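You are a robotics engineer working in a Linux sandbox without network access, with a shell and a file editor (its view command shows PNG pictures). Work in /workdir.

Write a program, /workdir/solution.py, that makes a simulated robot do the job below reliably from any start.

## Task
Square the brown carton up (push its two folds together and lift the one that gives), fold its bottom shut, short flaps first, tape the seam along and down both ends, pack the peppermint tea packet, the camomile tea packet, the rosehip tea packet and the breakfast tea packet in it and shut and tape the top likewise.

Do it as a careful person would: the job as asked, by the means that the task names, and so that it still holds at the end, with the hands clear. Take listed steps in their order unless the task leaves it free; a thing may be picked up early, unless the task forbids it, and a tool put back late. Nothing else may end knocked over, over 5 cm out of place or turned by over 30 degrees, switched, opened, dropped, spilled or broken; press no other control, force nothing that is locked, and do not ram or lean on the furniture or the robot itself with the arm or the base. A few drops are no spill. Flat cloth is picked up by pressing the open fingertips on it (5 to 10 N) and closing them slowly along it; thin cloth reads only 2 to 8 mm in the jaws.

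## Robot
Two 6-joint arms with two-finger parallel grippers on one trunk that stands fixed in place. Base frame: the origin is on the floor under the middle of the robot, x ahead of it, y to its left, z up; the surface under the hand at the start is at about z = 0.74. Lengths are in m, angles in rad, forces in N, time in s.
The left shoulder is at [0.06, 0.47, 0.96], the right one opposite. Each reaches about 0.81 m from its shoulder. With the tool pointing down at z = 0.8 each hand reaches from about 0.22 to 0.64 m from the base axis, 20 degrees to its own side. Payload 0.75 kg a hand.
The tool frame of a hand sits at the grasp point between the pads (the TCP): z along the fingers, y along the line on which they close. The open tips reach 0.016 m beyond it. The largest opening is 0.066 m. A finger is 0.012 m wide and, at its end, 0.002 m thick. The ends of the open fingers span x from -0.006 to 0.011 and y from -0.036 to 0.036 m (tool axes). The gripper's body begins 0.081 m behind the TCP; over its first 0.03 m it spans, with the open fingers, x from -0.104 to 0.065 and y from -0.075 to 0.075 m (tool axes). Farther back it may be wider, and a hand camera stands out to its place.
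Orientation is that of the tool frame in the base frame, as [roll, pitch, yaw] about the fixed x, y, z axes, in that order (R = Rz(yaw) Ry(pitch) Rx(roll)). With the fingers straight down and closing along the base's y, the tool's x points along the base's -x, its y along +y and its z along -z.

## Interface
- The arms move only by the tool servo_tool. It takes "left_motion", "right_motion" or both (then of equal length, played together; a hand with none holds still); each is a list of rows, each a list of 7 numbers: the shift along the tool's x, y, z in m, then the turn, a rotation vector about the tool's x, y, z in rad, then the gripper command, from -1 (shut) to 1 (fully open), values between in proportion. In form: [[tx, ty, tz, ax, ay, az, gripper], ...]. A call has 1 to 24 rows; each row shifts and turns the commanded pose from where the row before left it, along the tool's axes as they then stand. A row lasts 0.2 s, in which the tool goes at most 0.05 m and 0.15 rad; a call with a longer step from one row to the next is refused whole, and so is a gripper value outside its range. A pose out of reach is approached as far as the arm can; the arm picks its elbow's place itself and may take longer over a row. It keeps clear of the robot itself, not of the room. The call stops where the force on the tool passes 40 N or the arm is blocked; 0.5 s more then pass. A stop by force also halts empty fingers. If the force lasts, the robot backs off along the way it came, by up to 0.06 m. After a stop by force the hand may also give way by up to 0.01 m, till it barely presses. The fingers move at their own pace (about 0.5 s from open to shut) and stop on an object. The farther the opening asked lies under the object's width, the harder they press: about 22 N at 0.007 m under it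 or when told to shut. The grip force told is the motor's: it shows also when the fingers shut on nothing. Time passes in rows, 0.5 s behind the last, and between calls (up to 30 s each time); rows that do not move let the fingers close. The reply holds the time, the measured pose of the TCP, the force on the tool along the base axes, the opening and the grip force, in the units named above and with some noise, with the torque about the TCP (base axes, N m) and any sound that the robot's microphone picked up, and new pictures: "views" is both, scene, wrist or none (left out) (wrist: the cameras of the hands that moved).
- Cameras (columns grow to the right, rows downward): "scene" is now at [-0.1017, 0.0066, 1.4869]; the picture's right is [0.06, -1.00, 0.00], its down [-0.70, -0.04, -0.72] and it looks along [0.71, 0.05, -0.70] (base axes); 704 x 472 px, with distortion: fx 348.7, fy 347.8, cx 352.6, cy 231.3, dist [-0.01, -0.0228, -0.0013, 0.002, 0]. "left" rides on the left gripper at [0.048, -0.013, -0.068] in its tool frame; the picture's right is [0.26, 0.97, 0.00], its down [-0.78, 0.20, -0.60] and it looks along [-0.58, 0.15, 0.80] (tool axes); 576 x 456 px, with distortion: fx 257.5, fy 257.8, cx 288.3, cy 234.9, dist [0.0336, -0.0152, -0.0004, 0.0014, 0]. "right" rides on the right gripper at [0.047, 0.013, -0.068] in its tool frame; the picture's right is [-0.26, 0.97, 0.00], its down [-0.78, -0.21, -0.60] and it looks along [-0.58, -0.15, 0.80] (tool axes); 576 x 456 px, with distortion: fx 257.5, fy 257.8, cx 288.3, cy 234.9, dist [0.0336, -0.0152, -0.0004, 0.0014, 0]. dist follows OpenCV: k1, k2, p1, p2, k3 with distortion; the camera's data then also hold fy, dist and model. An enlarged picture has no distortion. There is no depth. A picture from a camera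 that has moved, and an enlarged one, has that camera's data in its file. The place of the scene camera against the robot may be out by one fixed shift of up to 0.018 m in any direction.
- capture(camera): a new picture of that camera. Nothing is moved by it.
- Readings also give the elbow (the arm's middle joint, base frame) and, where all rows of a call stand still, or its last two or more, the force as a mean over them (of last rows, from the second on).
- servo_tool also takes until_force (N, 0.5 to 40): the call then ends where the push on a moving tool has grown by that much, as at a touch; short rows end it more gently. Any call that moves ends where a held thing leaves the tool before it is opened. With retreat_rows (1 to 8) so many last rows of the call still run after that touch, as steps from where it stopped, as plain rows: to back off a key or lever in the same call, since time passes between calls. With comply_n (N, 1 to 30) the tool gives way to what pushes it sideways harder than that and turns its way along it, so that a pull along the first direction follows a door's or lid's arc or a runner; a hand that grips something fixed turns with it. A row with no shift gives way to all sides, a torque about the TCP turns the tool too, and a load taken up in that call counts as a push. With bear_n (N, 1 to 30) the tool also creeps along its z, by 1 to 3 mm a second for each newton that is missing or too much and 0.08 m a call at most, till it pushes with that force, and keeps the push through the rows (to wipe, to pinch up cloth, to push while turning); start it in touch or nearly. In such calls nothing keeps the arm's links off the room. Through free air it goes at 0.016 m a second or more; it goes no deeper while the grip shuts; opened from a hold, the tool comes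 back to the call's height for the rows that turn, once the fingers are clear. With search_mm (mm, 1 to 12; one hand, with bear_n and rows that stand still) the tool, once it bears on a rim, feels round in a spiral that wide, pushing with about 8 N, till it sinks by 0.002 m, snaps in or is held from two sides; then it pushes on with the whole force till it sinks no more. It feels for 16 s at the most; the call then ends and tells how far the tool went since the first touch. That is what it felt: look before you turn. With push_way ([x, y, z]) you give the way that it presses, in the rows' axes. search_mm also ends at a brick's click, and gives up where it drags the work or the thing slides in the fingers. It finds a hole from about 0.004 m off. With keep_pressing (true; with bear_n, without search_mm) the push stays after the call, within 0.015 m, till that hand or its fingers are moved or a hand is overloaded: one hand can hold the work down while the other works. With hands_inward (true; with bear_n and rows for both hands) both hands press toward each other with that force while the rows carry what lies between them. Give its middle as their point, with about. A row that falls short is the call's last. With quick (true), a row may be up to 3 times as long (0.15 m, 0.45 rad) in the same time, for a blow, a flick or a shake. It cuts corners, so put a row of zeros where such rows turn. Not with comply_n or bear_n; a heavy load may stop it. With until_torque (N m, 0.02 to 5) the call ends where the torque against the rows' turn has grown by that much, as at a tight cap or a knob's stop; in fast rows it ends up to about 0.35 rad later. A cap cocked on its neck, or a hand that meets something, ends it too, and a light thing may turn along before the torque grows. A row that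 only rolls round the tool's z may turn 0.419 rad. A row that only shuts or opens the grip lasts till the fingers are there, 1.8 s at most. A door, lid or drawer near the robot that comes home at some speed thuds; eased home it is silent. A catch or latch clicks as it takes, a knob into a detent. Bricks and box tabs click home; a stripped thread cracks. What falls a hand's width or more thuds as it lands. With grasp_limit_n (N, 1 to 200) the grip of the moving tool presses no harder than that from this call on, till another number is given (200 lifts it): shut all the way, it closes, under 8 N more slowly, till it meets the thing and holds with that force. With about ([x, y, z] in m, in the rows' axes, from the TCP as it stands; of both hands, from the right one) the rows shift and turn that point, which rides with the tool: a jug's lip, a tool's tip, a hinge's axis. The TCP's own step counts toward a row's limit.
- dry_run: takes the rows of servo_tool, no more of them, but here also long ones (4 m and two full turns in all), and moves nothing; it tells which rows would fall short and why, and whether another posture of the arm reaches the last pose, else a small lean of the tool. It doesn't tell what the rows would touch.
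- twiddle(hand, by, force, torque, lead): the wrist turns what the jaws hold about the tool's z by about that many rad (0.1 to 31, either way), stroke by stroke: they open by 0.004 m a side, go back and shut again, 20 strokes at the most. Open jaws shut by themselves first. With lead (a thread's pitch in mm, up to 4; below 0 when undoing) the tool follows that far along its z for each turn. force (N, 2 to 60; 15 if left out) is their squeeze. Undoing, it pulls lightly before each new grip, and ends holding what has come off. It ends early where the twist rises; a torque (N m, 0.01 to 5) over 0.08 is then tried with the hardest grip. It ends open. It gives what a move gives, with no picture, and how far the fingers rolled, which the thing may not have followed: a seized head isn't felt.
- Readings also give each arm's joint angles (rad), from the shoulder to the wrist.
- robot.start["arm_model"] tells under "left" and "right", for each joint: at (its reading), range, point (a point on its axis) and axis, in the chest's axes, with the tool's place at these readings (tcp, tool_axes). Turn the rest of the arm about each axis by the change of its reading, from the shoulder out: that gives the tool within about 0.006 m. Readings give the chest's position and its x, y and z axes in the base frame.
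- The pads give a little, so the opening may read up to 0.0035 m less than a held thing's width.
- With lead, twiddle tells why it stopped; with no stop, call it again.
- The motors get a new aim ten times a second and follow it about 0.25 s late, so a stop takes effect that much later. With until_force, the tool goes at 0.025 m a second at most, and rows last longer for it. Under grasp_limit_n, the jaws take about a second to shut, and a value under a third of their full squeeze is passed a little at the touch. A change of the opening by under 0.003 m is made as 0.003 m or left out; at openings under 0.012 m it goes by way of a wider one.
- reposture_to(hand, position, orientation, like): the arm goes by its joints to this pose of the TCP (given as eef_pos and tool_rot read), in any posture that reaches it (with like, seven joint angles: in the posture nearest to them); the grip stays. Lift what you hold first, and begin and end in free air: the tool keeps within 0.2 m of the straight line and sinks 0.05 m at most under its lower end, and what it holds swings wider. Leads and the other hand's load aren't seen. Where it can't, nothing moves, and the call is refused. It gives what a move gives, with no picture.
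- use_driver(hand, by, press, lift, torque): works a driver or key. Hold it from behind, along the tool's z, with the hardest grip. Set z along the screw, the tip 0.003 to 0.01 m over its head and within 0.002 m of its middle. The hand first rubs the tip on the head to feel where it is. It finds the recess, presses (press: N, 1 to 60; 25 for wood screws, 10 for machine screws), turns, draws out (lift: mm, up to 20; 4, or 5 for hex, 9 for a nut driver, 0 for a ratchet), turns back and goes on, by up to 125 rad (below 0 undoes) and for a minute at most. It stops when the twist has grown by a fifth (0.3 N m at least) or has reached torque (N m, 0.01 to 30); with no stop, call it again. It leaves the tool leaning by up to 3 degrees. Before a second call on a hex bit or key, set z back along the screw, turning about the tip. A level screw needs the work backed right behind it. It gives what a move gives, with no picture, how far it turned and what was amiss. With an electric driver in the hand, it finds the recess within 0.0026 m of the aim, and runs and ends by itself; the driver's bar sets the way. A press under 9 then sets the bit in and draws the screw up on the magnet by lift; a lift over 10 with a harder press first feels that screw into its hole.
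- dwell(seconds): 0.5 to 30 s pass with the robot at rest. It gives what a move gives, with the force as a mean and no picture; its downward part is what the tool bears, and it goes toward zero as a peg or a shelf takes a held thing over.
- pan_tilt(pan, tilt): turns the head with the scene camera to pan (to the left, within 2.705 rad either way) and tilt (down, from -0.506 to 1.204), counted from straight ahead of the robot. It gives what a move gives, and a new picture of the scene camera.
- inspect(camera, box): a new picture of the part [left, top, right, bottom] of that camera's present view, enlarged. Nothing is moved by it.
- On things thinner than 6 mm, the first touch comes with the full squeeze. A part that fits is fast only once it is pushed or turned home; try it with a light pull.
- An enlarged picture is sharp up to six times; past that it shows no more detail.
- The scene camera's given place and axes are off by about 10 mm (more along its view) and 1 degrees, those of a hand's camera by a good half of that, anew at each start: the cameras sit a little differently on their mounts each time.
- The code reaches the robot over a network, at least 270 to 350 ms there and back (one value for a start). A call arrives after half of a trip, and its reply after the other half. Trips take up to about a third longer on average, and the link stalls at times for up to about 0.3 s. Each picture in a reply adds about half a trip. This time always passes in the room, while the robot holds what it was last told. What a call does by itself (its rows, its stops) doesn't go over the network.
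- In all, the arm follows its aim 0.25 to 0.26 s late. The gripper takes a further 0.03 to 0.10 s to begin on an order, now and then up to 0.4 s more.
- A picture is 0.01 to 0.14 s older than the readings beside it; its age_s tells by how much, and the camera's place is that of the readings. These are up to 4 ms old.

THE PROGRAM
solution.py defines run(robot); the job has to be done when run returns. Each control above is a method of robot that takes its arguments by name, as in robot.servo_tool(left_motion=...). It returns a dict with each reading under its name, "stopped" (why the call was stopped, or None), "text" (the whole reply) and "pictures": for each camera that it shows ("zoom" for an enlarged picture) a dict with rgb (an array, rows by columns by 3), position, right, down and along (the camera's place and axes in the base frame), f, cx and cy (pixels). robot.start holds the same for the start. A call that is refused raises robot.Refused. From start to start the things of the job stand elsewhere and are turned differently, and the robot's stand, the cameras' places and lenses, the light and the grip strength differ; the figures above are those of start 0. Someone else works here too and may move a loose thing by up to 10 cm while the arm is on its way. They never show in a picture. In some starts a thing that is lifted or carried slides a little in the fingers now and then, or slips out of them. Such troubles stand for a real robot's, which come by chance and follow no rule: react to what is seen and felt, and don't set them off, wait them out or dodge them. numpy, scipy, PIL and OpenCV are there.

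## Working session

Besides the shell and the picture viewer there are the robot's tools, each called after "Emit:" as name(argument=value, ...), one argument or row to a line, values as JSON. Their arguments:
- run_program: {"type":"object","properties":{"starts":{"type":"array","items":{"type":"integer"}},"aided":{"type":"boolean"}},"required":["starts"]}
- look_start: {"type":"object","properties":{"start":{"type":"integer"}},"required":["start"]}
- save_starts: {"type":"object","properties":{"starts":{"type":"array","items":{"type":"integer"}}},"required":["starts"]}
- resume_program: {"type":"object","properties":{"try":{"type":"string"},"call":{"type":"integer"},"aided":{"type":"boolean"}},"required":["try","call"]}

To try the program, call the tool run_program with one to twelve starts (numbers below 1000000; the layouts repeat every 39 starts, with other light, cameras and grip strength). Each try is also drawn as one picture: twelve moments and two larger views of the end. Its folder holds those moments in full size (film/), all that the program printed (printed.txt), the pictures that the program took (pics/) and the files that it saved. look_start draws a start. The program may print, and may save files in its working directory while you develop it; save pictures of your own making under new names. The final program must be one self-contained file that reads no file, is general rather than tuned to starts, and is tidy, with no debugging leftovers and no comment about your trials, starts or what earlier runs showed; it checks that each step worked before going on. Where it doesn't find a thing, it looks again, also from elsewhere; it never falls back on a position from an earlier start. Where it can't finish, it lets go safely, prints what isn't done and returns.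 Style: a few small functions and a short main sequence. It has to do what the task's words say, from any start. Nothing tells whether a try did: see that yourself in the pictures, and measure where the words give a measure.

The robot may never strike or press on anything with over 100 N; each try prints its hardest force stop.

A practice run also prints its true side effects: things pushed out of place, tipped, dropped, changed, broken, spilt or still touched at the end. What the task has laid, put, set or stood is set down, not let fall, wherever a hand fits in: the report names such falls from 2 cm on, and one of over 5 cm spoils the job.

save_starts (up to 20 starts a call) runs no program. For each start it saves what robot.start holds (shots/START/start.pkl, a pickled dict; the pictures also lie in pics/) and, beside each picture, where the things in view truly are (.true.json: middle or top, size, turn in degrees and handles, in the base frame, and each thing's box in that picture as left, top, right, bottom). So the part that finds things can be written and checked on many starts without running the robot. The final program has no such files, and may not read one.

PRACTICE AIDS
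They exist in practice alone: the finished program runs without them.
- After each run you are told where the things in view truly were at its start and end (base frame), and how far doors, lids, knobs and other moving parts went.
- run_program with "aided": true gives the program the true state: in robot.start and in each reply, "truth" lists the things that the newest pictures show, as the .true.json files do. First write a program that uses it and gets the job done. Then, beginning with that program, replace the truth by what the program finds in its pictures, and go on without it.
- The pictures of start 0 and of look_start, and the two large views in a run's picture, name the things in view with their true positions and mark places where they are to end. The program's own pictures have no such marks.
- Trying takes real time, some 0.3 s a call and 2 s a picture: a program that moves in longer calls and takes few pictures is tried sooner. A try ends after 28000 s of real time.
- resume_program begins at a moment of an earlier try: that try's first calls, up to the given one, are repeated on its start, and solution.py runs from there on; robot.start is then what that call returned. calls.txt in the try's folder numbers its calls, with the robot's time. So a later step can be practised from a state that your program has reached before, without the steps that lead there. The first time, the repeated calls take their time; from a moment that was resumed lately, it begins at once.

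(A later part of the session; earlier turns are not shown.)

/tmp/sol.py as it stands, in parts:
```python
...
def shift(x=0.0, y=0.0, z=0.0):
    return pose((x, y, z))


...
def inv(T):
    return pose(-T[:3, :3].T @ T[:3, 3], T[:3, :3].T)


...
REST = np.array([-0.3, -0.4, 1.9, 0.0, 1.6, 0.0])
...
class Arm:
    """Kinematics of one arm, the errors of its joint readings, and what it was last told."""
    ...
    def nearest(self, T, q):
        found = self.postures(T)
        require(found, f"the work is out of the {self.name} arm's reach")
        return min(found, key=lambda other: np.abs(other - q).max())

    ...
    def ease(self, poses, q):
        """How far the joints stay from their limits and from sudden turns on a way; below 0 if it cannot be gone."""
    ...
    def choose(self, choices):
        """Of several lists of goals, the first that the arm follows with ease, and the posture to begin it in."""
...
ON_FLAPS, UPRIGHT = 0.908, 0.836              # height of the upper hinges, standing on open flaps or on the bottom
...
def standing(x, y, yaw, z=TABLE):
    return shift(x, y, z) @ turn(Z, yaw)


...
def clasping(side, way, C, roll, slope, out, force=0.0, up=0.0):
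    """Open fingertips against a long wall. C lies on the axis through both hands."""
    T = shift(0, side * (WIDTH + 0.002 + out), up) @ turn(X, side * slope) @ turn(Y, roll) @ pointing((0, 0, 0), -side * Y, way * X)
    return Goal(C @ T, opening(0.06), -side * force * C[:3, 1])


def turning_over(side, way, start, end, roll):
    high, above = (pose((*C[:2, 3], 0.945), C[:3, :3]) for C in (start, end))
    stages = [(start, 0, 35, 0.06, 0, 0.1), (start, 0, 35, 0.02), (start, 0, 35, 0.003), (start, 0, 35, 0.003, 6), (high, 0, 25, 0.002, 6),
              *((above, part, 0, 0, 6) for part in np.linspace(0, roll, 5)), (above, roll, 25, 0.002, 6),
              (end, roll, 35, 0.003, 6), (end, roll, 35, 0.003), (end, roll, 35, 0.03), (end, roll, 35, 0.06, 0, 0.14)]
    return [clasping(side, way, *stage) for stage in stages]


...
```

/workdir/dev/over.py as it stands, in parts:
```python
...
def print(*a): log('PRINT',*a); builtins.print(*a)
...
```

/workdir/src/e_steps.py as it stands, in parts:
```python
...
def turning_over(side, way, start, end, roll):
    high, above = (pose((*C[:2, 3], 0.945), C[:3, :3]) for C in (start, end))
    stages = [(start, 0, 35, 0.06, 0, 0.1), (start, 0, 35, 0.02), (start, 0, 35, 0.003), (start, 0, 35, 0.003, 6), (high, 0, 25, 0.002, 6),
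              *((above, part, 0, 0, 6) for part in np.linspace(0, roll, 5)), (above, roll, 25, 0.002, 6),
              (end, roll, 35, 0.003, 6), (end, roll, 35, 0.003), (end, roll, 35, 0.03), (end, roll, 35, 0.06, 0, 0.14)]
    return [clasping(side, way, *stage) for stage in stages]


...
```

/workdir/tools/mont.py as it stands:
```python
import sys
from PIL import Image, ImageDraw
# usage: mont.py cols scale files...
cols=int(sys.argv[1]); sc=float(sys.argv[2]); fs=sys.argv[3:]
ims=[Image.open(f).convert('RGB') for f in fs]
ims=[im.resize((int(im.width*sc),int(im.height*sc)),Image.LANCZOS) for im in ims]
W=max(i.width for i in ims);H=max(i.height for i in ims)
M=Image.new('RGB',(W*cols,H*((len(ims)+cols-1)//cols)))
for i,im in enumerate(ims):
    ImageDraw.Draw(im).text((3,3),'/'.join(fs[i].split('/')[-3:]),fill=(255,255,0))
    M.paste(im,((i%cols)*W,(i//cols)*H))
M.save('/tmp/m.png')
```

```bash
cd /workdir && cat dev/over.py tools/dev.sh tools/t.sh tools/mock2.py
```

```text
# ---- development only
import pickle, os, sys, time, builtins, traceback
_LOG=open('log.txt','a'); D=dict(n=0,T={},new={},step='',k=0)
def log(*a): _LOG.write(' '.join(map(str,a))+'\n'); _LOG.flush()
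def print(*a): log('PRINT',*a); builtins.print(*a)
np.set_printoptions(precision=3,suppress=True,linewidth=200)
def mm(v): return ','.join(f'{x*1000:.0f}' for x in v)
def pz(T): return f'{mm(T[:2,3])},{yaw_of(T):.0f}'
def line():
    return '/'.join(f'{f.lineno}' for f in traceback.extract_stack() if f.filename==Rig.go.__code__.co_filename and survey.__code__.co_firstlineno<f.lineno<log.__code__.co_firstlineno and f.name not in('persist','run','seal'))
_call=Rig.call
def call(s,control,**k):
    D['n']+=1; real=s.robot
    class Spy:
        Refused=real.Refused
        def __getattr__(_,c):
            def f(**k):
                r=getattr(real,c)(**k)
                if r.get('truth'): D['new']={t['name']:t for t in r['truth']}; D['T'].update(D['new'])
                extra=[l for l in r['text'].split('\n') if l and not l.startswith(('t:','left_','right_','chest','head','left joints','right joints'))]
                if extra and c in('servo_tool','reposture_to') and k.get('views','none')=='none': log(f"   [{D['n']}] >>",[e[:200] for e in extra])
                return r
            return f
    s.robot=Spy()
    try: return _call(s,control,**k)
    finally: s.robot=real
Rig.call=call
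def boxtruth():
    c=D['new'].get('brown carton')
    return (f"box {mm(c['centre'])},{c.get('yaw')},t{c.get('tilt')} " if c else '')+' '.join(''.join(w[0] for w in n.split()[2:4])+f"{t['now']:.0f}" for n,t in sorted(D['new'].items()) if 'now' in t and abs(t['now'])>1.5)
_move=Rig.move
FINE=()
def move(s,paths,*a,**k):
    n=len(next(iter(paths.values()))[a[0] if a else slice(None)])
    if D['k'] in FINE and n>1:
        for i in range(n): move(s,{x:list(g)[a[0] if a else slice(None)][i:i+1] for x,g in paths.items()},**(k if i==n-1 else dict(k,tolerance=1)))
        return
    try: return _move(s,paths,*a,**k)
    finally:
        b=boxtruth(); log(f"[{D['n']}] L{line()}",*[f"{x.name[0]}:{mm(s.where(x)[:3,3])} e={mm(s.miss(x))} w={s.width(x)*1000:.0f} F={mm(np.array(s.reply[x.name+'_contact_force'])/1000)}" for x in paths],'' if b==D.get('b') else '| '+b); D['b']=b
Rig.move=move
_sweep=Rig.sweep
def sweep(s,post,*a,**k):
    cross=[x.name for x,q in post.items() if q[4]*x.joints[4]<0]
    try: return _sweep(s,post,*a,**k)
    finally:
        for x,q in post.items():
            d=s.readings(x)+x.offsets-q
            if np.abs(d).max()>.06: log(f"[{D['n']}] L{line()} SWEEP {x.name} cross={x.name in cross} dq={d} to {q}")
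Rig.sweep=sweep
def spy(name,true):
    old=getattr(Bench,name)
    def f(s,*a):
        r=old(s,*a); T=r[0] if isinstance(r,tuple) else r; t=D['new'].get(true(*a)) if true else None
        log(f"[{D['n']}] see {name} {a if name=='packet' else ''} {pz(T)} {r[1] if isinstance(r,tuple) else ''}",f"true {mm(t['centre'][:2])},{t.get('yaw')}" if t else '',boxtruth() if 'carton' in name else '')
        return r
    setattr(Bench,name,f)
spy('lying_carton',None); spy('carton',None); spy('packet',lambda n:n+' packet'); spy('gun',lambda:'red tape gun')
_hg=Bench.held_gun
def hg(s,e):
    W=_hg(s,e); v=to_six(inv(e)@W); t=D['new'].get('red tape gun')
    log(f"[{D['n']}] held gun",mm(v[:3]),np.degrees(v[3:]).round(1),t and ('true c',mm(apply(inv(W),t['centre'])),'h',mm(apply(inv(W),t['handles'][0])-(-.0935,-.0165,0)))); return W
Bench.held_gun=hg
_seek=Bench.seek
_sight=View.sight
def sight(s,mask,shape,*search):
    fit=s.fit(mask,shape,*search); s.fit=lambda *a:fit; ok='bad'
    try: r=_sight(s,mask,shape,*search); ok='ok'; return r
    finally:
        del s.fit; im=np.clip(s.rgb*128,0,255).astype(np.uint8).copy(); solids=shape(fit[0],*fit[1]); ins=s.outline(solids)>0; m=mask>0
        for P in solids: cv2.polylines(im,[cv2.convexHull((s.pixels(P)*16).astype(np.int32))],True,(0,255,255),1,cv2.LINE_AA,4)
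        cv2.imwrite(f"fit{D['n']:03d}_{ok}.jpg",im[...,::-1])
        if ok=='bad' and ins.any(): log(f"[{D['n']}] BAD sight {fit} in={m[ins].mean():.2f} plain={(s.plain&~m)[ins].mean():.2f} ring={m[grown(ins,8)&~grown(ins,3)].mean():.2f} edge={ins.sum()-ins[1:-1,1:-1].sum()}")
View.sight=sight
_share=View.share
def share(s,mask,points):
    r=_share(s,mask,points)
    if sys._getframe(1).f_code.co_name=='confirm' and r>.01: log(f"[{D['n']}] confirm {r:.3f}")
    return r
View.share=share
_persist=persist
class Done(BaseException): pass
def persist(rig,arms,step,*a):
    if sys._getframe(1).f_code.co_name!='run': return _persist(rig,arms,step,*a)
    bench=a[1]; D['k']+=1
    if RESUME:
        st=pickle.load(open(f'/workdir/runs/{RESUME[0]}/st{RESUME[1]}.pkl','rb'))
        if D['k']<st['k']: return
        if D['k']==st['k']:
            D['n']=RESUME[1]; bench.__dict__.update(st['bench']); bench.seen={k:Sighting(*v) for k,v in bench.seen.items()}
            for arm,d in zip(rig.arms,st['arms']): arm.__dict__.update(d)
    pickle.dump(dict(k=D['k'],arms=[x.__dict__ for x in rig.arms],bench={**{k:v for k,v in bench.__dict__.items() if k!='rig'},'seen':{k:tuple(v) for k,v in bench.seen.items()}}),open(f"st{D['n']}.pkl",'wb'))
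    log(f"=== {D['k']} {step.__name__} {a[2:]} call {D['n']} t={rig.reply['t']}")
    if D['k']==UPTO: raise Done
    def once(*a):
        try: return step(*a)
        except Trouble:
            log('TROUBLE at',[f.lineno for f in traceback.extract_tb(sys.exc_info()[2])]); D['bad']=D.get('bad',0)+1
            if D['bad']>MAXBAD: bench.zoom(np.array([.4,-.1,.8]),.45); log(repr(sys.exc_info()[1])); raise Done
            raise
    once.__name__=step.__name__
    return _persist(rig,arms,once,*a)
_run=run
def run(robot):
    if RESUME: robot.start['pictures']=pickle.load(open('/workdir/shots/0/start.pkl','rb'))['pictures']
    try: _run(robot)
    except Done: pass
    except Exception: log(traceback.format_exc()); raise
    log('END',D['n'])
#!/bin/bash
# dev.sh [UPTO] [MAXBAD] [try call]
cd /workdir; cat src/*.py dev/over.py $X > solution.py
r=None; [ -n "$3" ] && r="('$3',$4)"
echo "UPTO,MAXBAD,RESUME=${1:-0},${2:-0},$r" >> solution.py; echo "FINE=[$FINE]" >> solution.py; python3 -m py_compile solution.py && echo built
#!/bin/bash
# t.sh [lines] : tail the logs of the last run(s)
cd /workdir; date +%T; n=${2:-$(ls runs | cut -d_ -f1 | sort -n | tail -1)}; for d in runs/${n}_*; do echo "## $d"; tail -${1:-25} $d/log.txt | cut -c1-${W:-170}; done
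import os,sys,builtins,traceback,pickle,time,glob
os.environ['OMP_NUM_THREADS']=os.environ['OPENBLAS_NUM_THREADS']='1'
os.chdir('/workdir'); SRC=''.join(open(f).read() for f in sorted(glob.glob('src/*.py'))); open('/tmp/sol.py','w').write(SRC)
exec(compile(SRC,'/tmp/sol.py','exec')); SH=dict(globals()); exec(open('dev/shapes.py').read().replace('d=0.008','d=0.014'),SH)
LAY=pickle.load(open('dev/layouts.pkl','rb')); GUNS={11:(.43,-.42,0),24:(.47,-.55,5),31:(.5,-.45,0)}
CHECK=os.environ.get('CHECK','1')=='1'; UPTO=os.environ.get('UPTO'); W={}
class Fake:
    class Refused(Exception): pass
    def __init__(s,n): s.t=0; s.start=pickle.load(open(f'shots/{n}/start.pkl','rb'))
    def __getattr__(s,n):
        def f(**k): s.t+=0.9+0.2*len(k.get('left_motion',k.get('right_motion',[]))); return dict(s.start,text='rip',stopped=None)
        return f
_rd=Rig.readings; Rig.readings=lambda s,a:(_rd(s,a) if a.joints is None else a.joints-a.offsets)
Rig.width=lambda s,a: 0.046 if a.grip==JAWS_HOLD else (0.022 if W['step'] in('seal','take_gun') else 0.002) if a.grip==SHUT else (a.grip+1)*.033
def note(k,v,lim):
    if v<lim: ln=[f.lineno for f in traceback.extract_stack() if f.filename=='/tmp/sol.py' and f.name not in('go','move','settle','drive','sweep','approach','rest','reset','pick_packet')][-1]; key=(W['step'],k); W['bad'][key]=min(W['bad'].get(key,(9e9,0)),(round(v*1000),ln))
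_dr=Rig.drive
def drive(s,states,views='none'):
    sweep=sys._getframe(1).f_code.co_name=='sweep'; n=len(next(iter(states.values()))); ap,bg=SH['arm_pts'],SH['boxgap']
    L=s.left
    if L.grip==JAWS_HOLD and not W['held']:
        k=min(W['P'],key=lambda k:np.linalg.norm((W['P'][k]-L.goal)[:3,3])); W['held']=(k,inv(L.goal)@W['P'].pop(k))
    elif L.grip!=JAWS_HOLD and W['held']:
        k,T=W['held']; W['held']=None
        if W['step']!='pack': W['P'][k]=L.goal@T; W['log'].append(f"{k[:3]}>({W['P'][k][0,3]:.2f},{W['P'][k][1,3]:.2f})t{np.degrees(np.arccos(min(1,-L.goal[2,2]))):.0f}")
    if W['step']=='lay_ready' and s.right in states:
        on=[s.right.tool(q) for q,p in states[s.right] if p[2]<-5.9]
        if on: W['flat']=on[-1]@inv(on[0])@W['flat']; W['log'].append('drag%d'%len(states))
    for k in range(0,n,2) if CHECK else ():
        P={a:ap(a,states[a][k][0] if a in states else a.joints,a.grip) for a in s.arms}
        if not any(np.allclose(a.joints,REST) and a not in states for a in s.arms): 
            g=SH['gap'](*P.values()); note('arms',g,.025)
            if g<.025 and os.environ.get('ARMS'):
                (p,r),(q,t)=P.values(); d=np.linalg.norm(p[:,None]-q,axis=2)-r[:,None]-t; i,j=np.unravel_index(d.argmin(),d.shape); TL,TR=[a.tool(states[a][k][0] if a in states else a.joints) for a in s.arms]
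                builtins.print([f.lineno for f in traceback.extract_stack() if f.filename=='/tmp/sol.py'][2:4],round(g*1000),'L',(apply(inv(TL),p[i])*1000).round(),'R',(apply(inv(TR),q[j])*1000).round(),'box',(apply(inv(W['box']),p[i])*1000).round() if W['box'] is not None else '')
        if W['step']=='stand_up' and s.right.load[0] and s.right.grip==SHUT:
            W.setdefault('inh',inv(s.right.tool(s.right.joints))@lying(W['flat'],83)); Q=apply(s.right.tool(states[s.right][k][0])@W['inh'],SH['boxpts']((-.113,-.078,-.16),(.113,.078,.08))); P[s.right]=np.vstack([P[s.right][0],Q]),np.r_[P[s.right][1],np.zeros(len(Q))]
        for a in states:
            h=a.name[0]+'_'; A=P[a]; note(h+'table',(A[0][:,2]-A[1])[16:].min()-TABLE+.045*(a.load[0]>3 and not sweep),.001); note(h+'board',bg(A,np.eye(4),(-1,-1,0),(.19,1,.833)),.01)
            if W['leaf'] is not None: note(h+'leaf',bg(A,W['leaf'],(0,-.21,0),(.01,.21,.303)),.015)
            if a.load[0]<1.5 and (sweep or W['step'] not in('seal','take_gun')): note(h+'gun',min(bg(A,W['G'],(-.015,-.045,-.03),(.09,.06,.03)),bg(A,W['G'],(-.155,-.03,-.03),(0,0,.02)),bg(A,W['G'],(0,-.063,-.03),(.154,0,.03))),.01)
            if W['P']: note(h+'packet',min(bg((A[0][80*(not sweep):],A[1][80*(not sweep):]),p,-PACKET,PACKET) for p in W['P'].values()),.003)
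            if sweep and W['box'] is not None and W['step']!='stand_up': note(h+'box',bg(A,W['box'],(-.113,-.078,-.1),(.113,.078,.006 if W['shut'] else .08)),.01)
            if W['step']=='pack': note('tube',min(bg(A,*b) for b in SH['panels'](W['box'],(0,)*4).values()),.003)
    for a in states:
        Q=np.array([a.joints]+[q for q,_ in states[a]])
        if not sweep: note(a.name[0]+'_j5',np.abs(Q[:,4]).min(),.15)
        elif Q[0,4]*Q[-1,4]<0: W['cross']+=1
    return _dr(s,states,views)
Rig.drive=drive
def calibrate(rig,b): rig.reset(*rig.arms); b.table=W['table']
def seen(b,n,T): W['pics']+=1; b.seen[n]=Sighting(None,(T[0,3],T[1,3],yaw_of(T)),T[:3,3],None); return T
Bench.gun=lambda b:seen(b,'tape gun',W['G']); Bench.packet=lambda b,n:seen(b,n,W['P'][n]); Bench.held_gun=lambda b,e:e
def pic(*a,**k): W['pics']+=1; return True
Bench.confirm=Bench.hand=Bench.taped=Bench.in_carton=pic
def lc(b,*a):
    seen(b,'carton',W['flat']); W['nl']=W.get('nl',0)+(W['step']=='square_up'); return W['flat'],83 if W['nl']>1 else 2
Bench.lying_carton=lc
_ex=Bench.expect
def ex(b,n,T):
    if n=='carton': W['at']=T; W['shut']=False
Bench.expect=ex
def ca(b,h):
    W['box']=seen(b,'carton',pose((*W['at'][:2,3],h),W['at'][:3,:3])); W['shut']=sys._getframe(1).f_code.co_name in('tape','turn_over'); return W['box'],(90,)*4 if W['shut'] else (0,)*4
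Bench.carton=ca
_ap=Rig.approach
def approach(s,plans):
    plans={a:list(c) for a,c in plans.items()}
    for a,cs in plans.items():
        if os.environ.get('WHY') and (not a.choose(cs) or os.environ['WHY']==W['step']):
            for c in cs[:4]: builtins.print(W['step'],a.name,' | '.join(','.join(f'{v:.1f}' for v in q[0][[0,3,4,5]]) if (q:=a.postures(getattr(g,'pose',g))) else 'X' for g in c))
    return _ap(s,plans)
Rig.approach=approach
class Done(Exception): pass
def persist(rig,arms,step,*a):
    if step.__name__==UPTO: raise Done
    old=W['step']; W['step']=step.__name__
    try: return (calibrate if step.__name__=='calibrate' else step)(*a)
    except Trouble as e:
        W['log'].append(f"\n   FAIL {step.__name__} {a[2:]} {e} {[f.lineno for f in traceback.extract_tb(e.__traceback__)][1:]}")
        for x in rig.arms: x.joints=REST.copy(); x.aim=x.nominal(REST); x.frame=TIPS; x.load=EMPTY; x.push=np.zeros(3); x.grip=OPEN
        if step.__name__ in('stand_up','turn_over'): W['at']=a[1].station if step.__name__=='stand_up' else a[1].packing_place
        W['nl']=2*(step.__name__!='lay_ready')
    finally: W['step']=old
print=lambda *a:None
def one(n):
    L=LAY[n]; T=L['T']; tp=lambda k,z:standing(*T[k]['centre'][:2],T[k]['yaw'],z); t0=time.time()
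    W.clear(); W.update(bad={},log=[],held=None,box=None,shut=False,pics=0,cross=0,step='',table=L['table'],P={k:tp(k+' packet',.759) for k in PACKETS},
      flat=tp('brown carton',TABLE) if 'brown carton' in T else L['carton'],G=tp('red tape gun',GUN_LEVEL) if 'red tape gun' in T else L.get('gun',standing(*GUNS.get(n,(0,0,0)),GUN_LEVEL)),
      leaf=tp('leaflet',TABLE)@turn(Z,90)@shift(-.0965)@turn(Y,29) if 'leaflet' in T else None)
    f=Fake(n)
    try: run(f)
    except Done: pass
    except Exception: W['log'].append(''.join(l for l in traceback.format_exc().splitlines(True) if '^^' not in l)[-700:])
    return f"{n} t={f.t:.0f} pics={W['pics']} x={W['cross']} cpu={time.time()-t0:.0f} "+' '.join(W['log'])+'\n   '*bool(W['bad'])+' '.join(f'{s[:7]}:{k}={v}@{l}' for (s,k),(v,l) in W['bad'].items())
if __name__=='__main__':
    from multiprocessing import Pool
    with Pool(2) as p:
        for r in p.imap(one,list(map(int,sys.argv[1:])) or range(39)): builtins.print(r,flush=True)
```

```bash
cd /workdir && cat dev/h7.py | head -80; cat dev/shapes.py; nproc; W=125 tools/t.sh 30 058; tail -5 runs/058_start0/calls.txt | cut -c1-300
```

```text
def clasp(C,side,spin0,roll,lam,gap=0,f=0,up=0):
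    """C: frame on the squeeze axis (x along seam, z up)"""
    T=C@shift(z=up)@turn(Y,roll)@pointing(Y*side*(0.078+gap),-side*Y,X*spin0)
    c=T[:3,3]; T=pose(c)@turn(C[:3,0],side*lam)@pose(-c)@T
    return Goal(T,OPEN,-side*f*C[:3,1])
def flip_path(C0,C1,side,s,d):
    k=lambda *a,**kw: clasp(a[0],side,s,*a[1:],**kw)
    M0=pose([*C0[:2,3],0.92],C0[:3,:3]); M1=pose([*C1[:2,3],0.92],C1[:3,:3])
    return [k(C0,0,35,0.05,up=0.08),k(C0,0,35,0.02),k(C0,0,35,0.003),k(C0,0,35,0.003,6),k(M0,0,25,0.002,6)]+[k(M1,d*r,0,0,6) for r in (0,45,90,135,180)]+[k(M1,d*180,25,0.002,6),k(C1,d*180,35,0.003,6),k(C1,d*180,35,0.003),k(C1,d*180,35,0.03),k(C1,d*180,35,0.05,up=0.12)]
@guarded
def run(robot):
    g=Rig(robot,('046_start28',119)); L,R=g.arms; B=g.k['B']; G=g.k['G']
    g.go(L,Goal(shift(z=0.02)@L.goal),speed=0.05); g.go(L,L.goal@shift(z=-0.1))
    R.load=(4.4,apply(inv(TIPS)@R.frame,R.load[1])); R.frame=TIPS
    T=G@pointing([-0.040,-0.0165,-0.021],lean(X,40),-Y)
    p,q=choose(R,[[shift(-0.08,0,0.22)@T,shift(z=0.08)@T,T]])
    g.go(R,shift(0,-0.15,0)@R.goal); sweep(g,R,p[0],q); g.go(R,p[1],views='wrist'); g.go(R,shift(z=0.004)@T,speed=0.04); R.load=(0,A(0,0,0)); g.go(R,T); g.show('gun down',R)
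    g.go(R,Goal(T,0.3),rest=2); g.go(R,shift(z=0.16)@T,speed=0.1,views='both'); g.show('gun left',R); print(g.T['red tape gun']); g.mark()
    C0=box_true(g,0.832,(0.38,-0.057,-28)); C1=shift(0.39,-0.04,0.822)@turn(Z,-10)
    P={}
    for d in (1,-1):
        try:
            for a in g.arms: P[a]=choose(a,[flip_path(C0,C1,a.side,s,d) for s in (1,-1)])
            break
        except Trouble as e: print(d,e)
    for a in g.arms: g.swing(a,P[a][0][0].pose,P[a][1])
    def step(i,j,**k): g.move({a:P[a][0][i:j] for a in g.arms},**k); g.show(f'step {i}',L,R)
    step(0,2); step(2,4,speed=0.04); step(4,6,speed=0.06); g.zoom(C1[:3,3],0.3); step(6,8); g.zoom(C1[:3,3],0.3); step(8,11); g.zoom(C1[:3,3],0.3); step(11,12,speed=0.05); step(12,14,speed=0.04); step(14,15); g.zoom(C1[:3,3],0.2); parts(g); g.mark()
from scipy.spatial import cKDTree
def boxpts(lo,hi,d=0.008):
    ax=[np.linspace(a,b,max(2,int(np.ceil((b-a)/d))+1)) for a,b in zip(lo,hi)]
    P=np.stack(np.meshgrid(*ax,indexing='ij'),-1).reshape(-1,3)
    return P[(np.isclose(P,lo)|np.isclose(P,hi)).any(1)]
def cyl(c,r,z0,z1):
    a=np.linspace(0,6.283,max(8,int(r*700)),endpoint=False); return np.array([[c[0]+k*r*np.cos(t),c[1]+k*r*np.sin(t),z] for t in a for z,k in [(z,1) for z in np.linspace(z0,z1,6)]+[(z0,.6),(z1,.6),(z0,.2),(z1,.2)]])
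BODY=np.vstack([boxpts((-.02,-.075,-.097),(.02,.075,-.072)),boxpts((-.038,-.025,-.135),(.03,.025,-.09)),boxpts((-.025,-.025,-.2),(.03,.03,-.135)),
  apply(shift(.053,0,-.08)@turn(Y,45),boxpts((-.008,-.024,-.008),(.008,.024,.008))),apply(shift(-.088,0,-.115)@turn(Y,25),boxpts((-.021,-.024,-.014),(.021,.024,.014))),boxpts((-.07,-.015,-.13),(-.038,.015,-.113))])
def hand_pts(grip):
    w=(grip+1)*0.0165; F=[]
    for z in np.linspace(0.016,-0.072,13):
        d=0.016-z; hx=np.interp(d,[0,.05,.064,.072,.088],[.006,.019,.027,.02,.02]); yo=np.interp(d,[0,.045,.06],[.002,.023,.026])
        F+=[[x,s*(w+y),z] for x in np.linspace(-hx,hx,4) for y in (min(d*.1,.007),yo) for s in (1,-1)]
    return np.vstack([F,BODY])
GUNPTS=np.vstack([cyl((.0375,.0075),.055,-.026,.026),cyl((.1415,-.0505),.012,-.027,.027),boxpts((-.1535,-.0275,-.017),(-.0235,-.0055,.017)),boxpts((.125,-.035,-.027),(.131,-.026,.027)),boxpts((-.03,-.04,-.029),(.1,.02,-.027))])
def arm_pts(a,q,grip):
    T,P,H=a.links(q); pts=[apply(T,hand_pts(grip))]; rad=[np.zeros(len(pts[0]))]
    if a.load[0]>3: pts.append(apply(T@TIPS@inv(on_handle(49,-.038,.019)),GUNPTS)); rad.append(np.zeros(len(GUNPTS)))
    for i,j,r in ((1,2,.035),(2,3,.03),(3,4,.04)):
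        pts.append(np.linspace(P[i],P[j],12)); rad.append(np.full(12,r))
    return np.vstack(pts),np.concatenate(rad)
def gap(A,B):
    (P,r),(Q,s)=A,B; best=9
    for rr in np.unique(s):
        d,_=cKDTree(Q[s==rr]).query(P); best=min(best,(d-r-rr).min())
    return best
def boxgap(A,T,lo,hi):
    P=apply(inv(T),A[0]); d=np.maximum(np.array(lo)-P,P-np.array(hi)); return (np.linalg.norm(np.maximum(d,0),axis=1)+np.minimum(d.max(1),0)-A[1]).min()
def room(A): return dict(table=(A[0][:,2]-A[1]).min()-TABLE,board=boxgap(A,np.eye(4),(-1,-1,0),(.185,1,.833)),leaflet=boxgap(A,np.eye(4),(.62,-.5,0),(1,.2,1.01)),mast=boxgap(A,np.eye(4),(-.3,-.05,0),(-.1,.05,1.55)))
def panels(B,ang):
    """B at short hinge level; ang = (+x,-x,+y,-y) flap angles"""
    out={}
    for n,yaw,dist,half,z,t in (('+x',0,.1115,.071,0,ang[0]),('-x',180,.1115,.071,0,ang[1]),('+y',90,.076,.11,.004,ang[2]),('-y',270,.076,.11,.004,ang[3])):
        H=B@turn(Z,yaw)@shift(dist,0,z); out['wall'+n]=(H,(-.002,-half,-.09),(.002,half,0)); out['flap'+n]=(H@turn(Y,-t),(-.002,-half,0),(.002,half,.076))
    return out
def expect(g,B,ang,tag=''):
    bad={}
    for a in g.arms:
        P,r=arm_pts(a,a.joints,a.grip); nf=len(hand_pts(0))-len(BODY)
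        for n,b in panels(B,ang).items():
            d=boxgap((P[nf:],r[nf:]),*b); f=boxgap((P[80:nf],r[80:nf]),*b)
            if d<0.008: bad[a.name[0]+' body '+n]=round(d*1000)
            if f<0.003: bad[a.name[0]+' finger '+n]=round(f*1000)
    if bad: builtins.print('expect',tag,ang,bad)
2
05:33:01
## runs/058_start0
[151] held gun -2,-0,1 [0.  0.2 0. ] ('true c', '-1,-3,6', 'h', '-1,-4,5')
   [153] >> ['heard: rip']
   [154] >> ['heard: rip']
[154] L1160 r:491,-188,938 e=-3,0,-4 w=22 F=-0,-0,-9 
   [155] >> ['heard: rip, rip, rip']
[155] L1160 r:414,-125,928 e=-5,4,1 w=22 F=6,2,5 | box 432,-66,864,140.0,t90 bb90 bt2 bw93 fb90 lb90 rb90 rw87
[156] L1158 l:401,-55,917 e=-2,4,-0 w=0 F=-2,3,14 | box 431,-66,864,140.0,t90 bb90 bw93 fb90 lb90 lw87 rb90 rw87
   [157] >> ['heard: rip, rip, rip, rip']
[158] L1160 r:314,-45,940 e=-1,-0,2 w=22 F=-0,-7,-7 | box 431,-67,864,140.0,t90 bb90 bw93 fb90 lb90 lw87 rb90 rw87
   [159] >> ['heard: rip']
   [161] >> ['heard: snap']
[161] L1160 r:394,-110,985 e=-1,-1,0 w=23 F=-5,-5,-10 | box 432,-67,864,140.0,t90 bb90 bw93 fb90 lb90 lw87 rb90 rw87
[162] L1162 r:365,-258,1004 e=-0,2,-0 w=23 F=5,3,0 
[163] L1163 l:364,12,1015 e=1,0,-2 w=0 F=5,-4,-2 | box 430,-62,864,141.0,t90 bb90 bw93 fb90 lb90 lw87 rb90 rw87
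[167] L1165/1135 r:463,-534,757 e=-0,-0,5 w=22 F=-4,1,2 | box 430,-62,864,141.0,t90 bb90 bw93 lb90 lw87
[169] L1165/1137 r:460,-533,748 e=-3,0,1 w=43 F=-3,-1,2 
[170] L1165/1138 r:461,-532,839 e=-1,2,2 w=43 F=5,-0,-4 | box 430,-62,864,141.0,t90 bb90 bw93 fb90 lb90 lw87
=== 9 make_room () call 172 t=490.0
[173] see packet ('peppermint tea',) 364,357,45  true 363,358,-135.0 
[174] see packet ('camomile tea',) 348,257,2  true 345,256,-179.0 
[175] see packet ('rosehip tea',) 455,326,45  true 453,326,45.0 
[176] see packet ('breakfast tea',) 489,253,43  true 488,255,-135.0 
=== 10 turn_over () call 176 t=490.0
[177] see carton  386,-119,-38 (90, 90, 90, 90)  box 430,-62,864,141.0,t90 bb90 bw93 lb90
   [179] >> ["right hand out of reach, approached as far as the arm can: row 13 (row 13: the arm can't take that pose from th
[179] L1193 SWEEP left cross=True dq=[-0.048 -0.084  0.075  0.117  0.174 -0.075] to [ 0.581  0.923  0.763 -2.194 -1.573  1.42
[179] L1193 SWEEP right cross=True dq=[-0.088 -0.009 -0.055 -0.228  0.14   0.223] to [ 0.974 -0.382  2.697  0.43  -0.152 -0.3
TROUBLE at [1373, 1193, 300, 1322, 281, 272, 1302, 240]
Trouble('a move was stopped: out of reach')
END 180
176 492.5 s inspect
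177 493.2 s inspect
178 500.0 s servo_tool
179 503.7 s servo_tool
180 504.1 s inspect
```

```bash
cd /workdir && grep -n "out of reach" runs/058_start0/log.txt | cut -c1-600; cat dev/vt.py; sed -n 1,30p dev/layouts.py
```

```text
40:   [179] >> ["right hand out of reach, approached as far as the arm can: row 13 (row 13: the arm can't take that pose from this posture; short by 0.005 m and 0.017 rad)"]
44:Trouble('a move was stopped: out of reach')
import sys,glob,time,pickle,json,os; sys.path.insert(0,'tools')
from cam import load
for f in sorted(glob.glob('src/*.py')): exec(open(f).read())
np.set_printoptions(precision=3,suppress=True,linewidth=220)
def state(run,k=-1):
    return pickle.load(open(sorted(glob.glob(f'{run}/st*.pkl'),key=lambda f:int(f.split('/st')[-1][:-4]))[k],'rb'))
def view(f):
    b=state(f.split('/pics')[0])['bench']; p=load(f); return View(p,given_place(p)@b['correction'],b['greys']['scene'])
def hview(f,tool=np.eye(4)):
    st=state(f.split('/pics')[0]); n=f[:-4].split('_')[-1]; p=load(f); return View(p,tool@st['arms'][n=='right']['mount'],st['bench']['greys'][n])
OUT=[]
def draw(v,solids,mask=None):
    im=np.clip(v.rgb*128,0,255).astype(np.uint8).copy()
    if mask is not None: im[~mask&~v.plain]//=2; im[mask,0]=np.minimum(255,im[mask,0].astype(int)+50)
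    for P in solids: cv2.polylines(im,[cv2.convexHull((v.pixels(P)*16).astype(np.int32))],True,(0,255,255),1,cv2.LINE_AA,4)
    f=f'/tmp/v{len(OUT)}.png'; cv2.imwrite(f,im[...,::-1]); OUT.append(f)
def mont(c,s):
    os.system(f'python3 tools/mont.py {c} {s} '+' '.join(OUT))
# run the finders on the start pictures (camera corrected from the truth) and keep the layouts for the mock
exec(open('dev/vt.py').read())
class R0(Rig):
    def call(s,c,**k): return dict(pictures=dict(scene=s.reply['pictures']['scene']))
class B0(Bench):
    def find_table(self):
        view = self.turn_head()
        grey = view.from_above(view.plain & (np.abs(np.log(view.value + 0.01)) < 0.3)) * (GRID[..., 0] < 0.6)
        grey = cv2.erode((grey > 0.5).astype(np.uint8), np.ones((41, 41)))
        o, _ = cv2.findContours(grey, cv2.RETR_EXTERNAL, cv2.CHAIN_APPROX_SIMPLE)
        P=np.vstack([c for c in o if cv2.contourArea(c)>1500]); P=np.vstack([P,P[P[:,0,0]>330]+[100,0]]).astype(np.int32)
        self.table = (cv2.convexHull(P) * CELL + GRID[0, 0, :2]).astype(np.float32)
    def zoom(s,p,h): return s.turn_head()
    def wide_views(s): yield s.turn_head()
LAY={}
for n in (map(int,sys.argv[1:]) if sys.argv[1:] else range(39)):
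    class Rb: start=pickle.load(open(f'shots/{n}/start.pkl','rb'))
    g=R0(Rb); b=B0(g); T={t['name']:t for t in json.load(open(f'shots/{n}/pics/000_scene.true.json'))['things']}
    th=[t for k,t in T.items() if 'packet' in k and 'box' in t]; v=b.turn_head(); P0=v.place
    def res(e):
        v.place=P0@from_six(e); r=[]
        for t in th: p=v.pixels(block(standing(*t['centre'][:2],t['yaw'],t['centre'][2]),np.array(t['size'])/2)); r+=[*((p.min(0)+p.max(0))/2-(np.array(t['box'][:2])+t['box'][2:])/2)]
        return np.r_[r,e/np.repeat([.012,.02],3)*.4]
    b.correction=from_six(least_squares(res,np.zeros(6)).x); v=b.turn_head()
    c=np.mean([t['centre'] for t in th],0); k=np.linalg.norm(GRID[...,:2]-c[:2]+[0,.1],axis=2)<.2; px=v.from_above(v.rgb)[k]; px=px[(px.min(1)>.7*px.max(1))&(px.mean(1)>.55)]; b.greys['scene']=128*np.median(px,0)
    b.find_table(); out=[n]; L=dict(table=b.table,T=T); S=[np.c_[b.table[:,0],np.full(len(b.table),TABLE)]]
    def cmp(name,P,mod):
        t=T.get(name); return f"{name[:3]}:"+(f"{(P[0,3]-t['centre'][0])*1000:.0f},{(P[1,3]-t['centre'][1])*1000:.0f},{(yaw_of(P)-t['yaw']+mod/2)%mod-mod/2:.0f}" if t else f"[{P[0,3]:.2f},{P[1,3]:.2f},{yaw_of(P):.0f}]")
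    try: F,a=b.lying_carton(); L['carton']=F; out+=[cmp('brown carton',F,360),a]; S+=carton_shape(lying(F,a),.168,90-a)
    except Trouble as e: out+=['CARTON?']
```

```bash
cd /workdir && cat > /tmp/s1.py <<'E'
import glob
for f in sorted(glob.glob('src/*.py')): exec(open(f).read())
SH=dict(globals()); exec(open('dev/shapes.py').read().replace('d=0.008','d=0.014'),SH)
np.set_printoptions(precision=2,suppress=True,linewidth=200)
L,R=Arm('left',1),Arm('right',-1)
for x,yaw in ((.385,-35),(.38,-42),(.43,-40)):
  B=standing(x,-.12,yaw,ON_FLAPS); P=standing(x,.7*(x-.385),0)
  for along, roll in product((0, 0.025, 0.05, 0.072), (180, -180)):
    start, end = B @ shift(-along, 0, -0.076), P @ shift(along, 0, 0.082)
    ch={a:a.choose([turning_over(a.side,w,start,end,roll)[1:] for w in (1,-1)]) for a in (L,R)}
    if not all(ch.values()): continue
    print(x,yaw,along,roll)
    for a,(g,q) in ch.items():
        way=np.sign((inv(start)@g[0].pose)[0,1]); Q=[q]
        for k in g: Q.append(a.nearest(k.pose,Q[-1]))
        print(' ',a.name,way,'ease %.2f'%a.ease([k.pose for k in g],q),q,'j5',np.array(Q)[1:,4])
        for sl,out,up in ((35,.06,.1),(20,.03,.12),(10,.03,.15),(15,.03,.2),(0,.03,.2)):
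            h=clasping(a.side,way,start,0,sl,out,0,up).pose
            try: qh=a.nearest(h,q)
            except Trouble: print('    X'); continue
            A=[SH['arm_pts'](a,k,.8) for k in np.linspace(REST,qh,25)]
            print('    ',sl,out,up,qh,'board %.0f'%(1000*min(SH['boxgap'](k,np.eye(4),(-1,-1,0),(.19,1,.833)) for k in A)),'box %.0f'%(1000*min(SH['boxgap'](k,B,(-.113,-.078,-.2),(.113,.078,.006)) for k in A)))
    break
E
python3 /tmp/s1.py
```

```text
0.385 -35 0.025 -180
  left 1.0 ease 0.12 [ 0.65  1.09  0.78 -2.15 -1.37  1.34] j5 [-1.37 -1.35 -1.35 -1.48 -1.29 -1.29 -1.29 -1.29 -1.29 -0.92 -0.78 -0.78 -0.81 -0.95]
     35 0.06 0.1 [ 0.58  0.97  0.69 -2.18 -1.55  1.48] board 92 box 61
     20 0.03 0.12 [ 0.59  0.99  0.74 -1.92 -1.54  1.41] board 92 box 46
     10 0.03 0.15 [ 0.57  1.    0.75 -1.75 -1.58  1.39] board 92 box 69
     15 0.03 0.2 [ 0.58  0.96  0.59 -1.83 -1.61  1.58] board 92 box 117
     0 0.03 0.2 [ 0.56  0.99  0.73 -1.58 -1.62  1.43] board 92 box 116
  right -1.0 ease 0.36 [ 0.76  0.19  2.66 -0.27 -0.68  0.09] j5 [-0.68 -0.64 -0.64 -0.46 -1.29 -1.29 -1.29 -1.29 -1.29 -0.92 -0.78 -0.78 -0.81 -0.95]
     35 0.06 0.1 [ 0.71 -0.38  2.7  -1.02 -0.24  0.87] board 92 box 58
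     20 0.03 0.12 [ 0.72 -0.24  2.74 -0.41 -0.61  0.26] board 92 box 40
     10 0.03 0.15 [ 0.7  -0.24  2.77 -0.35 -0.81  0.2 ] board 92 box 55
     15 0.03 0.2 [ 0.71 -0.49  2.64 -0.68 -0.39  0.58] board 92 box 113
     0 0.03 0.2 [ 0.7  -0.31  2.77 -0.34 -0.91  0.21] board 92 box 89
0.38 -42 0.05 -180
  left 1.0 ease 0.10 [ 0.65  1.12  0.73 -2.18 -1.48  1.3 ] j5 [-1.48 -1.46 -1.46 -1.61 -1.29 -1.29 -1.29 -1.29 -1.29 -0.94 -0.79 -0.79 -0.83 -0.98]
     35 0.06 0.1 [ 0.58  1.05  0.53 -2.19 -1.69  1.47] board 92 box 61
     20 0.03 0.12 [ 0.59  1.06  0.61 -1.93 -1.67  1.43] board 92 box 46
     10 0.03 0.15 [ 0.57  1.07  0.6  -1.76 -1.71  1.44] board 92 box 69
     15 0.03 0.2 [ 0.58  1.07  0.37 -1.82 -1.75  1.65] board 92 box 117
     0 0.03 0.2 [ 0.56  1.07  0.57 -1.58 -1.74  1.5 ] board 92 box 116
  right -1.0 ease 0.06 [ 1.07  0.2   2.65  0.3  -0.67 -0.11] j5 [-0.67 -0.64 -0.64 -0.47 -1.3  -1.3  -1.3  -1.3  -1.3  -0.95 -0.8  -0.8  -0.84 -0.99]
     35 0.06 0.1 [ 1.12 -0.37  2.69  1.08 -0.26 -0.9 ] board 92 box 51
     20 0.03 0.12 [ 1.11 -0.23  2.73  0.46 -0.62 -0.29] board 91 box 34
     10 0.03 0.15 [ 1.13 -0.23  2.77  0.4  -0.82 -0.23] board 92 box 48
     15 0.03 0.2 [ 1.12 -0.48  2.64  0.74 -0.41 -0.62] board 92 box 108
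     0 0.03 0.2 [ 1.14 -0.3   2.76  0.38 -0.92 -0.24] board 92 box 80
```

```bash
cd /workdir && python3 - <<'E'
import re
p='src/e_steps.py'; s=open(p).read()
s=s.replace("stages = [(start, 0, 35, 0.06, 0, 0.1), (start, 0, 35, 0.02)","stages = [(start, 0, 10, 0.03, 0, 0.15), (start, 0, 35, 0.02)")
open(p,'w').write(s)
E
grep -n "settle" src/*.py; python3 tools/mock2.py 0 12; tools/dev.sh 0 0 058_start0 176
```

```text
src/b_rig.py:103:    def settle(self, *arms):
src/d_things.py:146:        """The pose of the gun, held with its nose down, after it has settled between the fingers."""
0 t=742 pics=69 x=10 cpu=5 ros>(0.46,0.33)t0 pep>(0.29,0.17)t0 drag2
   seal:arms=14@1075
12 t=744 pics=71 x=16 cpu=6 cam>(0.38,0.34)t0 pep>(0.49,0.37)t0 bre>(0.52,0.44)t12 drag2
   seal:arms=14@1075
built
```

Emit:
resume_program(
  try="058_start0",
  call=176,
  aided=true,
)

```text
start 0: the program ran to its end; ended at 837 s after 130 calls; force stops 0; side effects: tea carton back top is still touched; tea carton front top is still touched; picture: runs/059_start0/film.png
truly, at the start (base frame, m): brown carton middle [0.467, -0.092, 0.742], turned -96.0 degrees; peppermint tea packet middle [0.298, 0.058, 0.759], turned 175.0 degrees; brown carton inside top [0.425, -0.088, 0.818], turned -96.0 degrees; camomile tea packet middle [0.345, 0.256, 0.759], turned -179.0 degrees; rosehip tea packet middle [0.473, 0.135, 0.759], turned 41.0 degrees; breakfast tea packet middle [0.472, 0.24, 0.759], turned -158.0 degrees; brown carton left bottom flap middle [0.388, -0.049, 0.748], turned to 0.0 degrees (shut 90.0, open 0.0); brown carton front bottom flap middle [0.381, -0.083, 0.742], turned to 0.0 degrees (shut 90.0, open 0.0); brown carton left wall middle [0.47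, -0.057, 0.748], turned to 2.0 degrees (shut 90.0, open 0.0); brown carton back bottom flap middle [0.365, -0.232, 0.751], turned to 0.0 degrees (shut 90.0, open 0.0); brown carton left top flap middle [0.552, -0.066, 0.748], turned to 0.0 degrees (shut 90.0, open 0.0); brown carton back wall middle [0.451, -0.241, 0.751], turned to 178.0 degrees (shut 90.0, open 0.0); brown carton front top flap middle [0.552, -0.101, 0.742], turned to 0.0 degrees (shut 90.0, open 0.0)
truly, at the end (base frame, m): brown carton middle [0.423, -0.061, 0.79], turned -35.0 degrees; peppermint tea packet middle [0.438, -0.183, 0.766], turned -129.0 degrees; rosehip tea packet middle [0.349, -0.116, 0.766], turned 55.0 degrees; breakfast tea packet middle [0.39, -0.151, 0.765], turned -126.0 degrees; brown carton left top flap middle [0.322, -0.081, 0.834], turned to 90.0 degrees (shut 90.0, open 0.0); brown carton left wall middle [0.29, -0.061, 0.79], turned to 87.4 degrees (shut 90.0, open 0.0); brown carton front top flap middle [0.401, -0.092, 0.839], turned to 88.8 degrees (shut 90.0, open 0.0); brown carton back top flap middle [0.361, -0.159, 0.838], turned to 90.3 degrees (shut 90.0, open 0.0); brown carton left bottom flap middle [0.322, -0.081, 0.746], turned to 89.7 degrees (shut 90.0, open 0.0); brown carton back wall middle [0.339, -0.19, 0.79], turned to 92.6 degrees (shut 90.0, open 0.0); brown carton back bottom flap middle [0.362, -0.158, 0.742], turned to 89.8 degrees (shut 90.0, open 0.0); brown carton right top flap middle [0.44, -0.169, 0.834], turned to 90.0 degrees (shut 90.0, open 0.0); brown carton right bottom flap middle [0.441, -0.169, 0.746], turned to 89.7 degrees (shut 90.0, open 0.0); brown carton right wall middle [0.472, -0.19, 0.79], turned to 87.4 degrees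 (shut 90.0, open 0.0); red tape gun middle [0.496, -0.515, 0.769], turned 2.0 degrees; leaflet middle [0.78, -0.114, 0.873], turned -95.0 degrees
truly, parts that move: brown carton left bottom flap turns from 90 (shut) to 0 (open) degrees: 0 at the start, 0 to 100.8 on the way, 89.7 at the end; brown carton front bottom flap turns from 90 (shut) to 0 (open) degrees: 0 at the start, -1.5 to 90.6 on the way, 89.8 at the end; brown carton left wall turns from 90 (shut) to 0 (open) degrees: 2 at the start, 2 to 87.5 on the way, 87.4 at the end; brown carton back bottom flap turns from 90 (shut) to 0 (open) degrees: 0 at the start, -1.5 to 90.3 on the way, 89.8 at the end; brown carton left top flap turns from 90 (shut) to 0 (open) degrees: 0 at the start, 0 to 90.6 on the way, 90 at the end; brown carton back wall turns from 90 (shut) to 0 (open) degrees: 178 at the start, 92.5 to 178 on the way, 92.6 at the end; brown carton front top flap turns from 90 (shut) to 0 (open) degrees: 0 at the start, -0.9 to 90.3 on the way, 88.8 at the end; brown carton right bottom flap turns from 90 (shut) to 0 (open) degrees: 37.3 at the start, 37.3 to 95.4 on the way, 89.7 at the end
```

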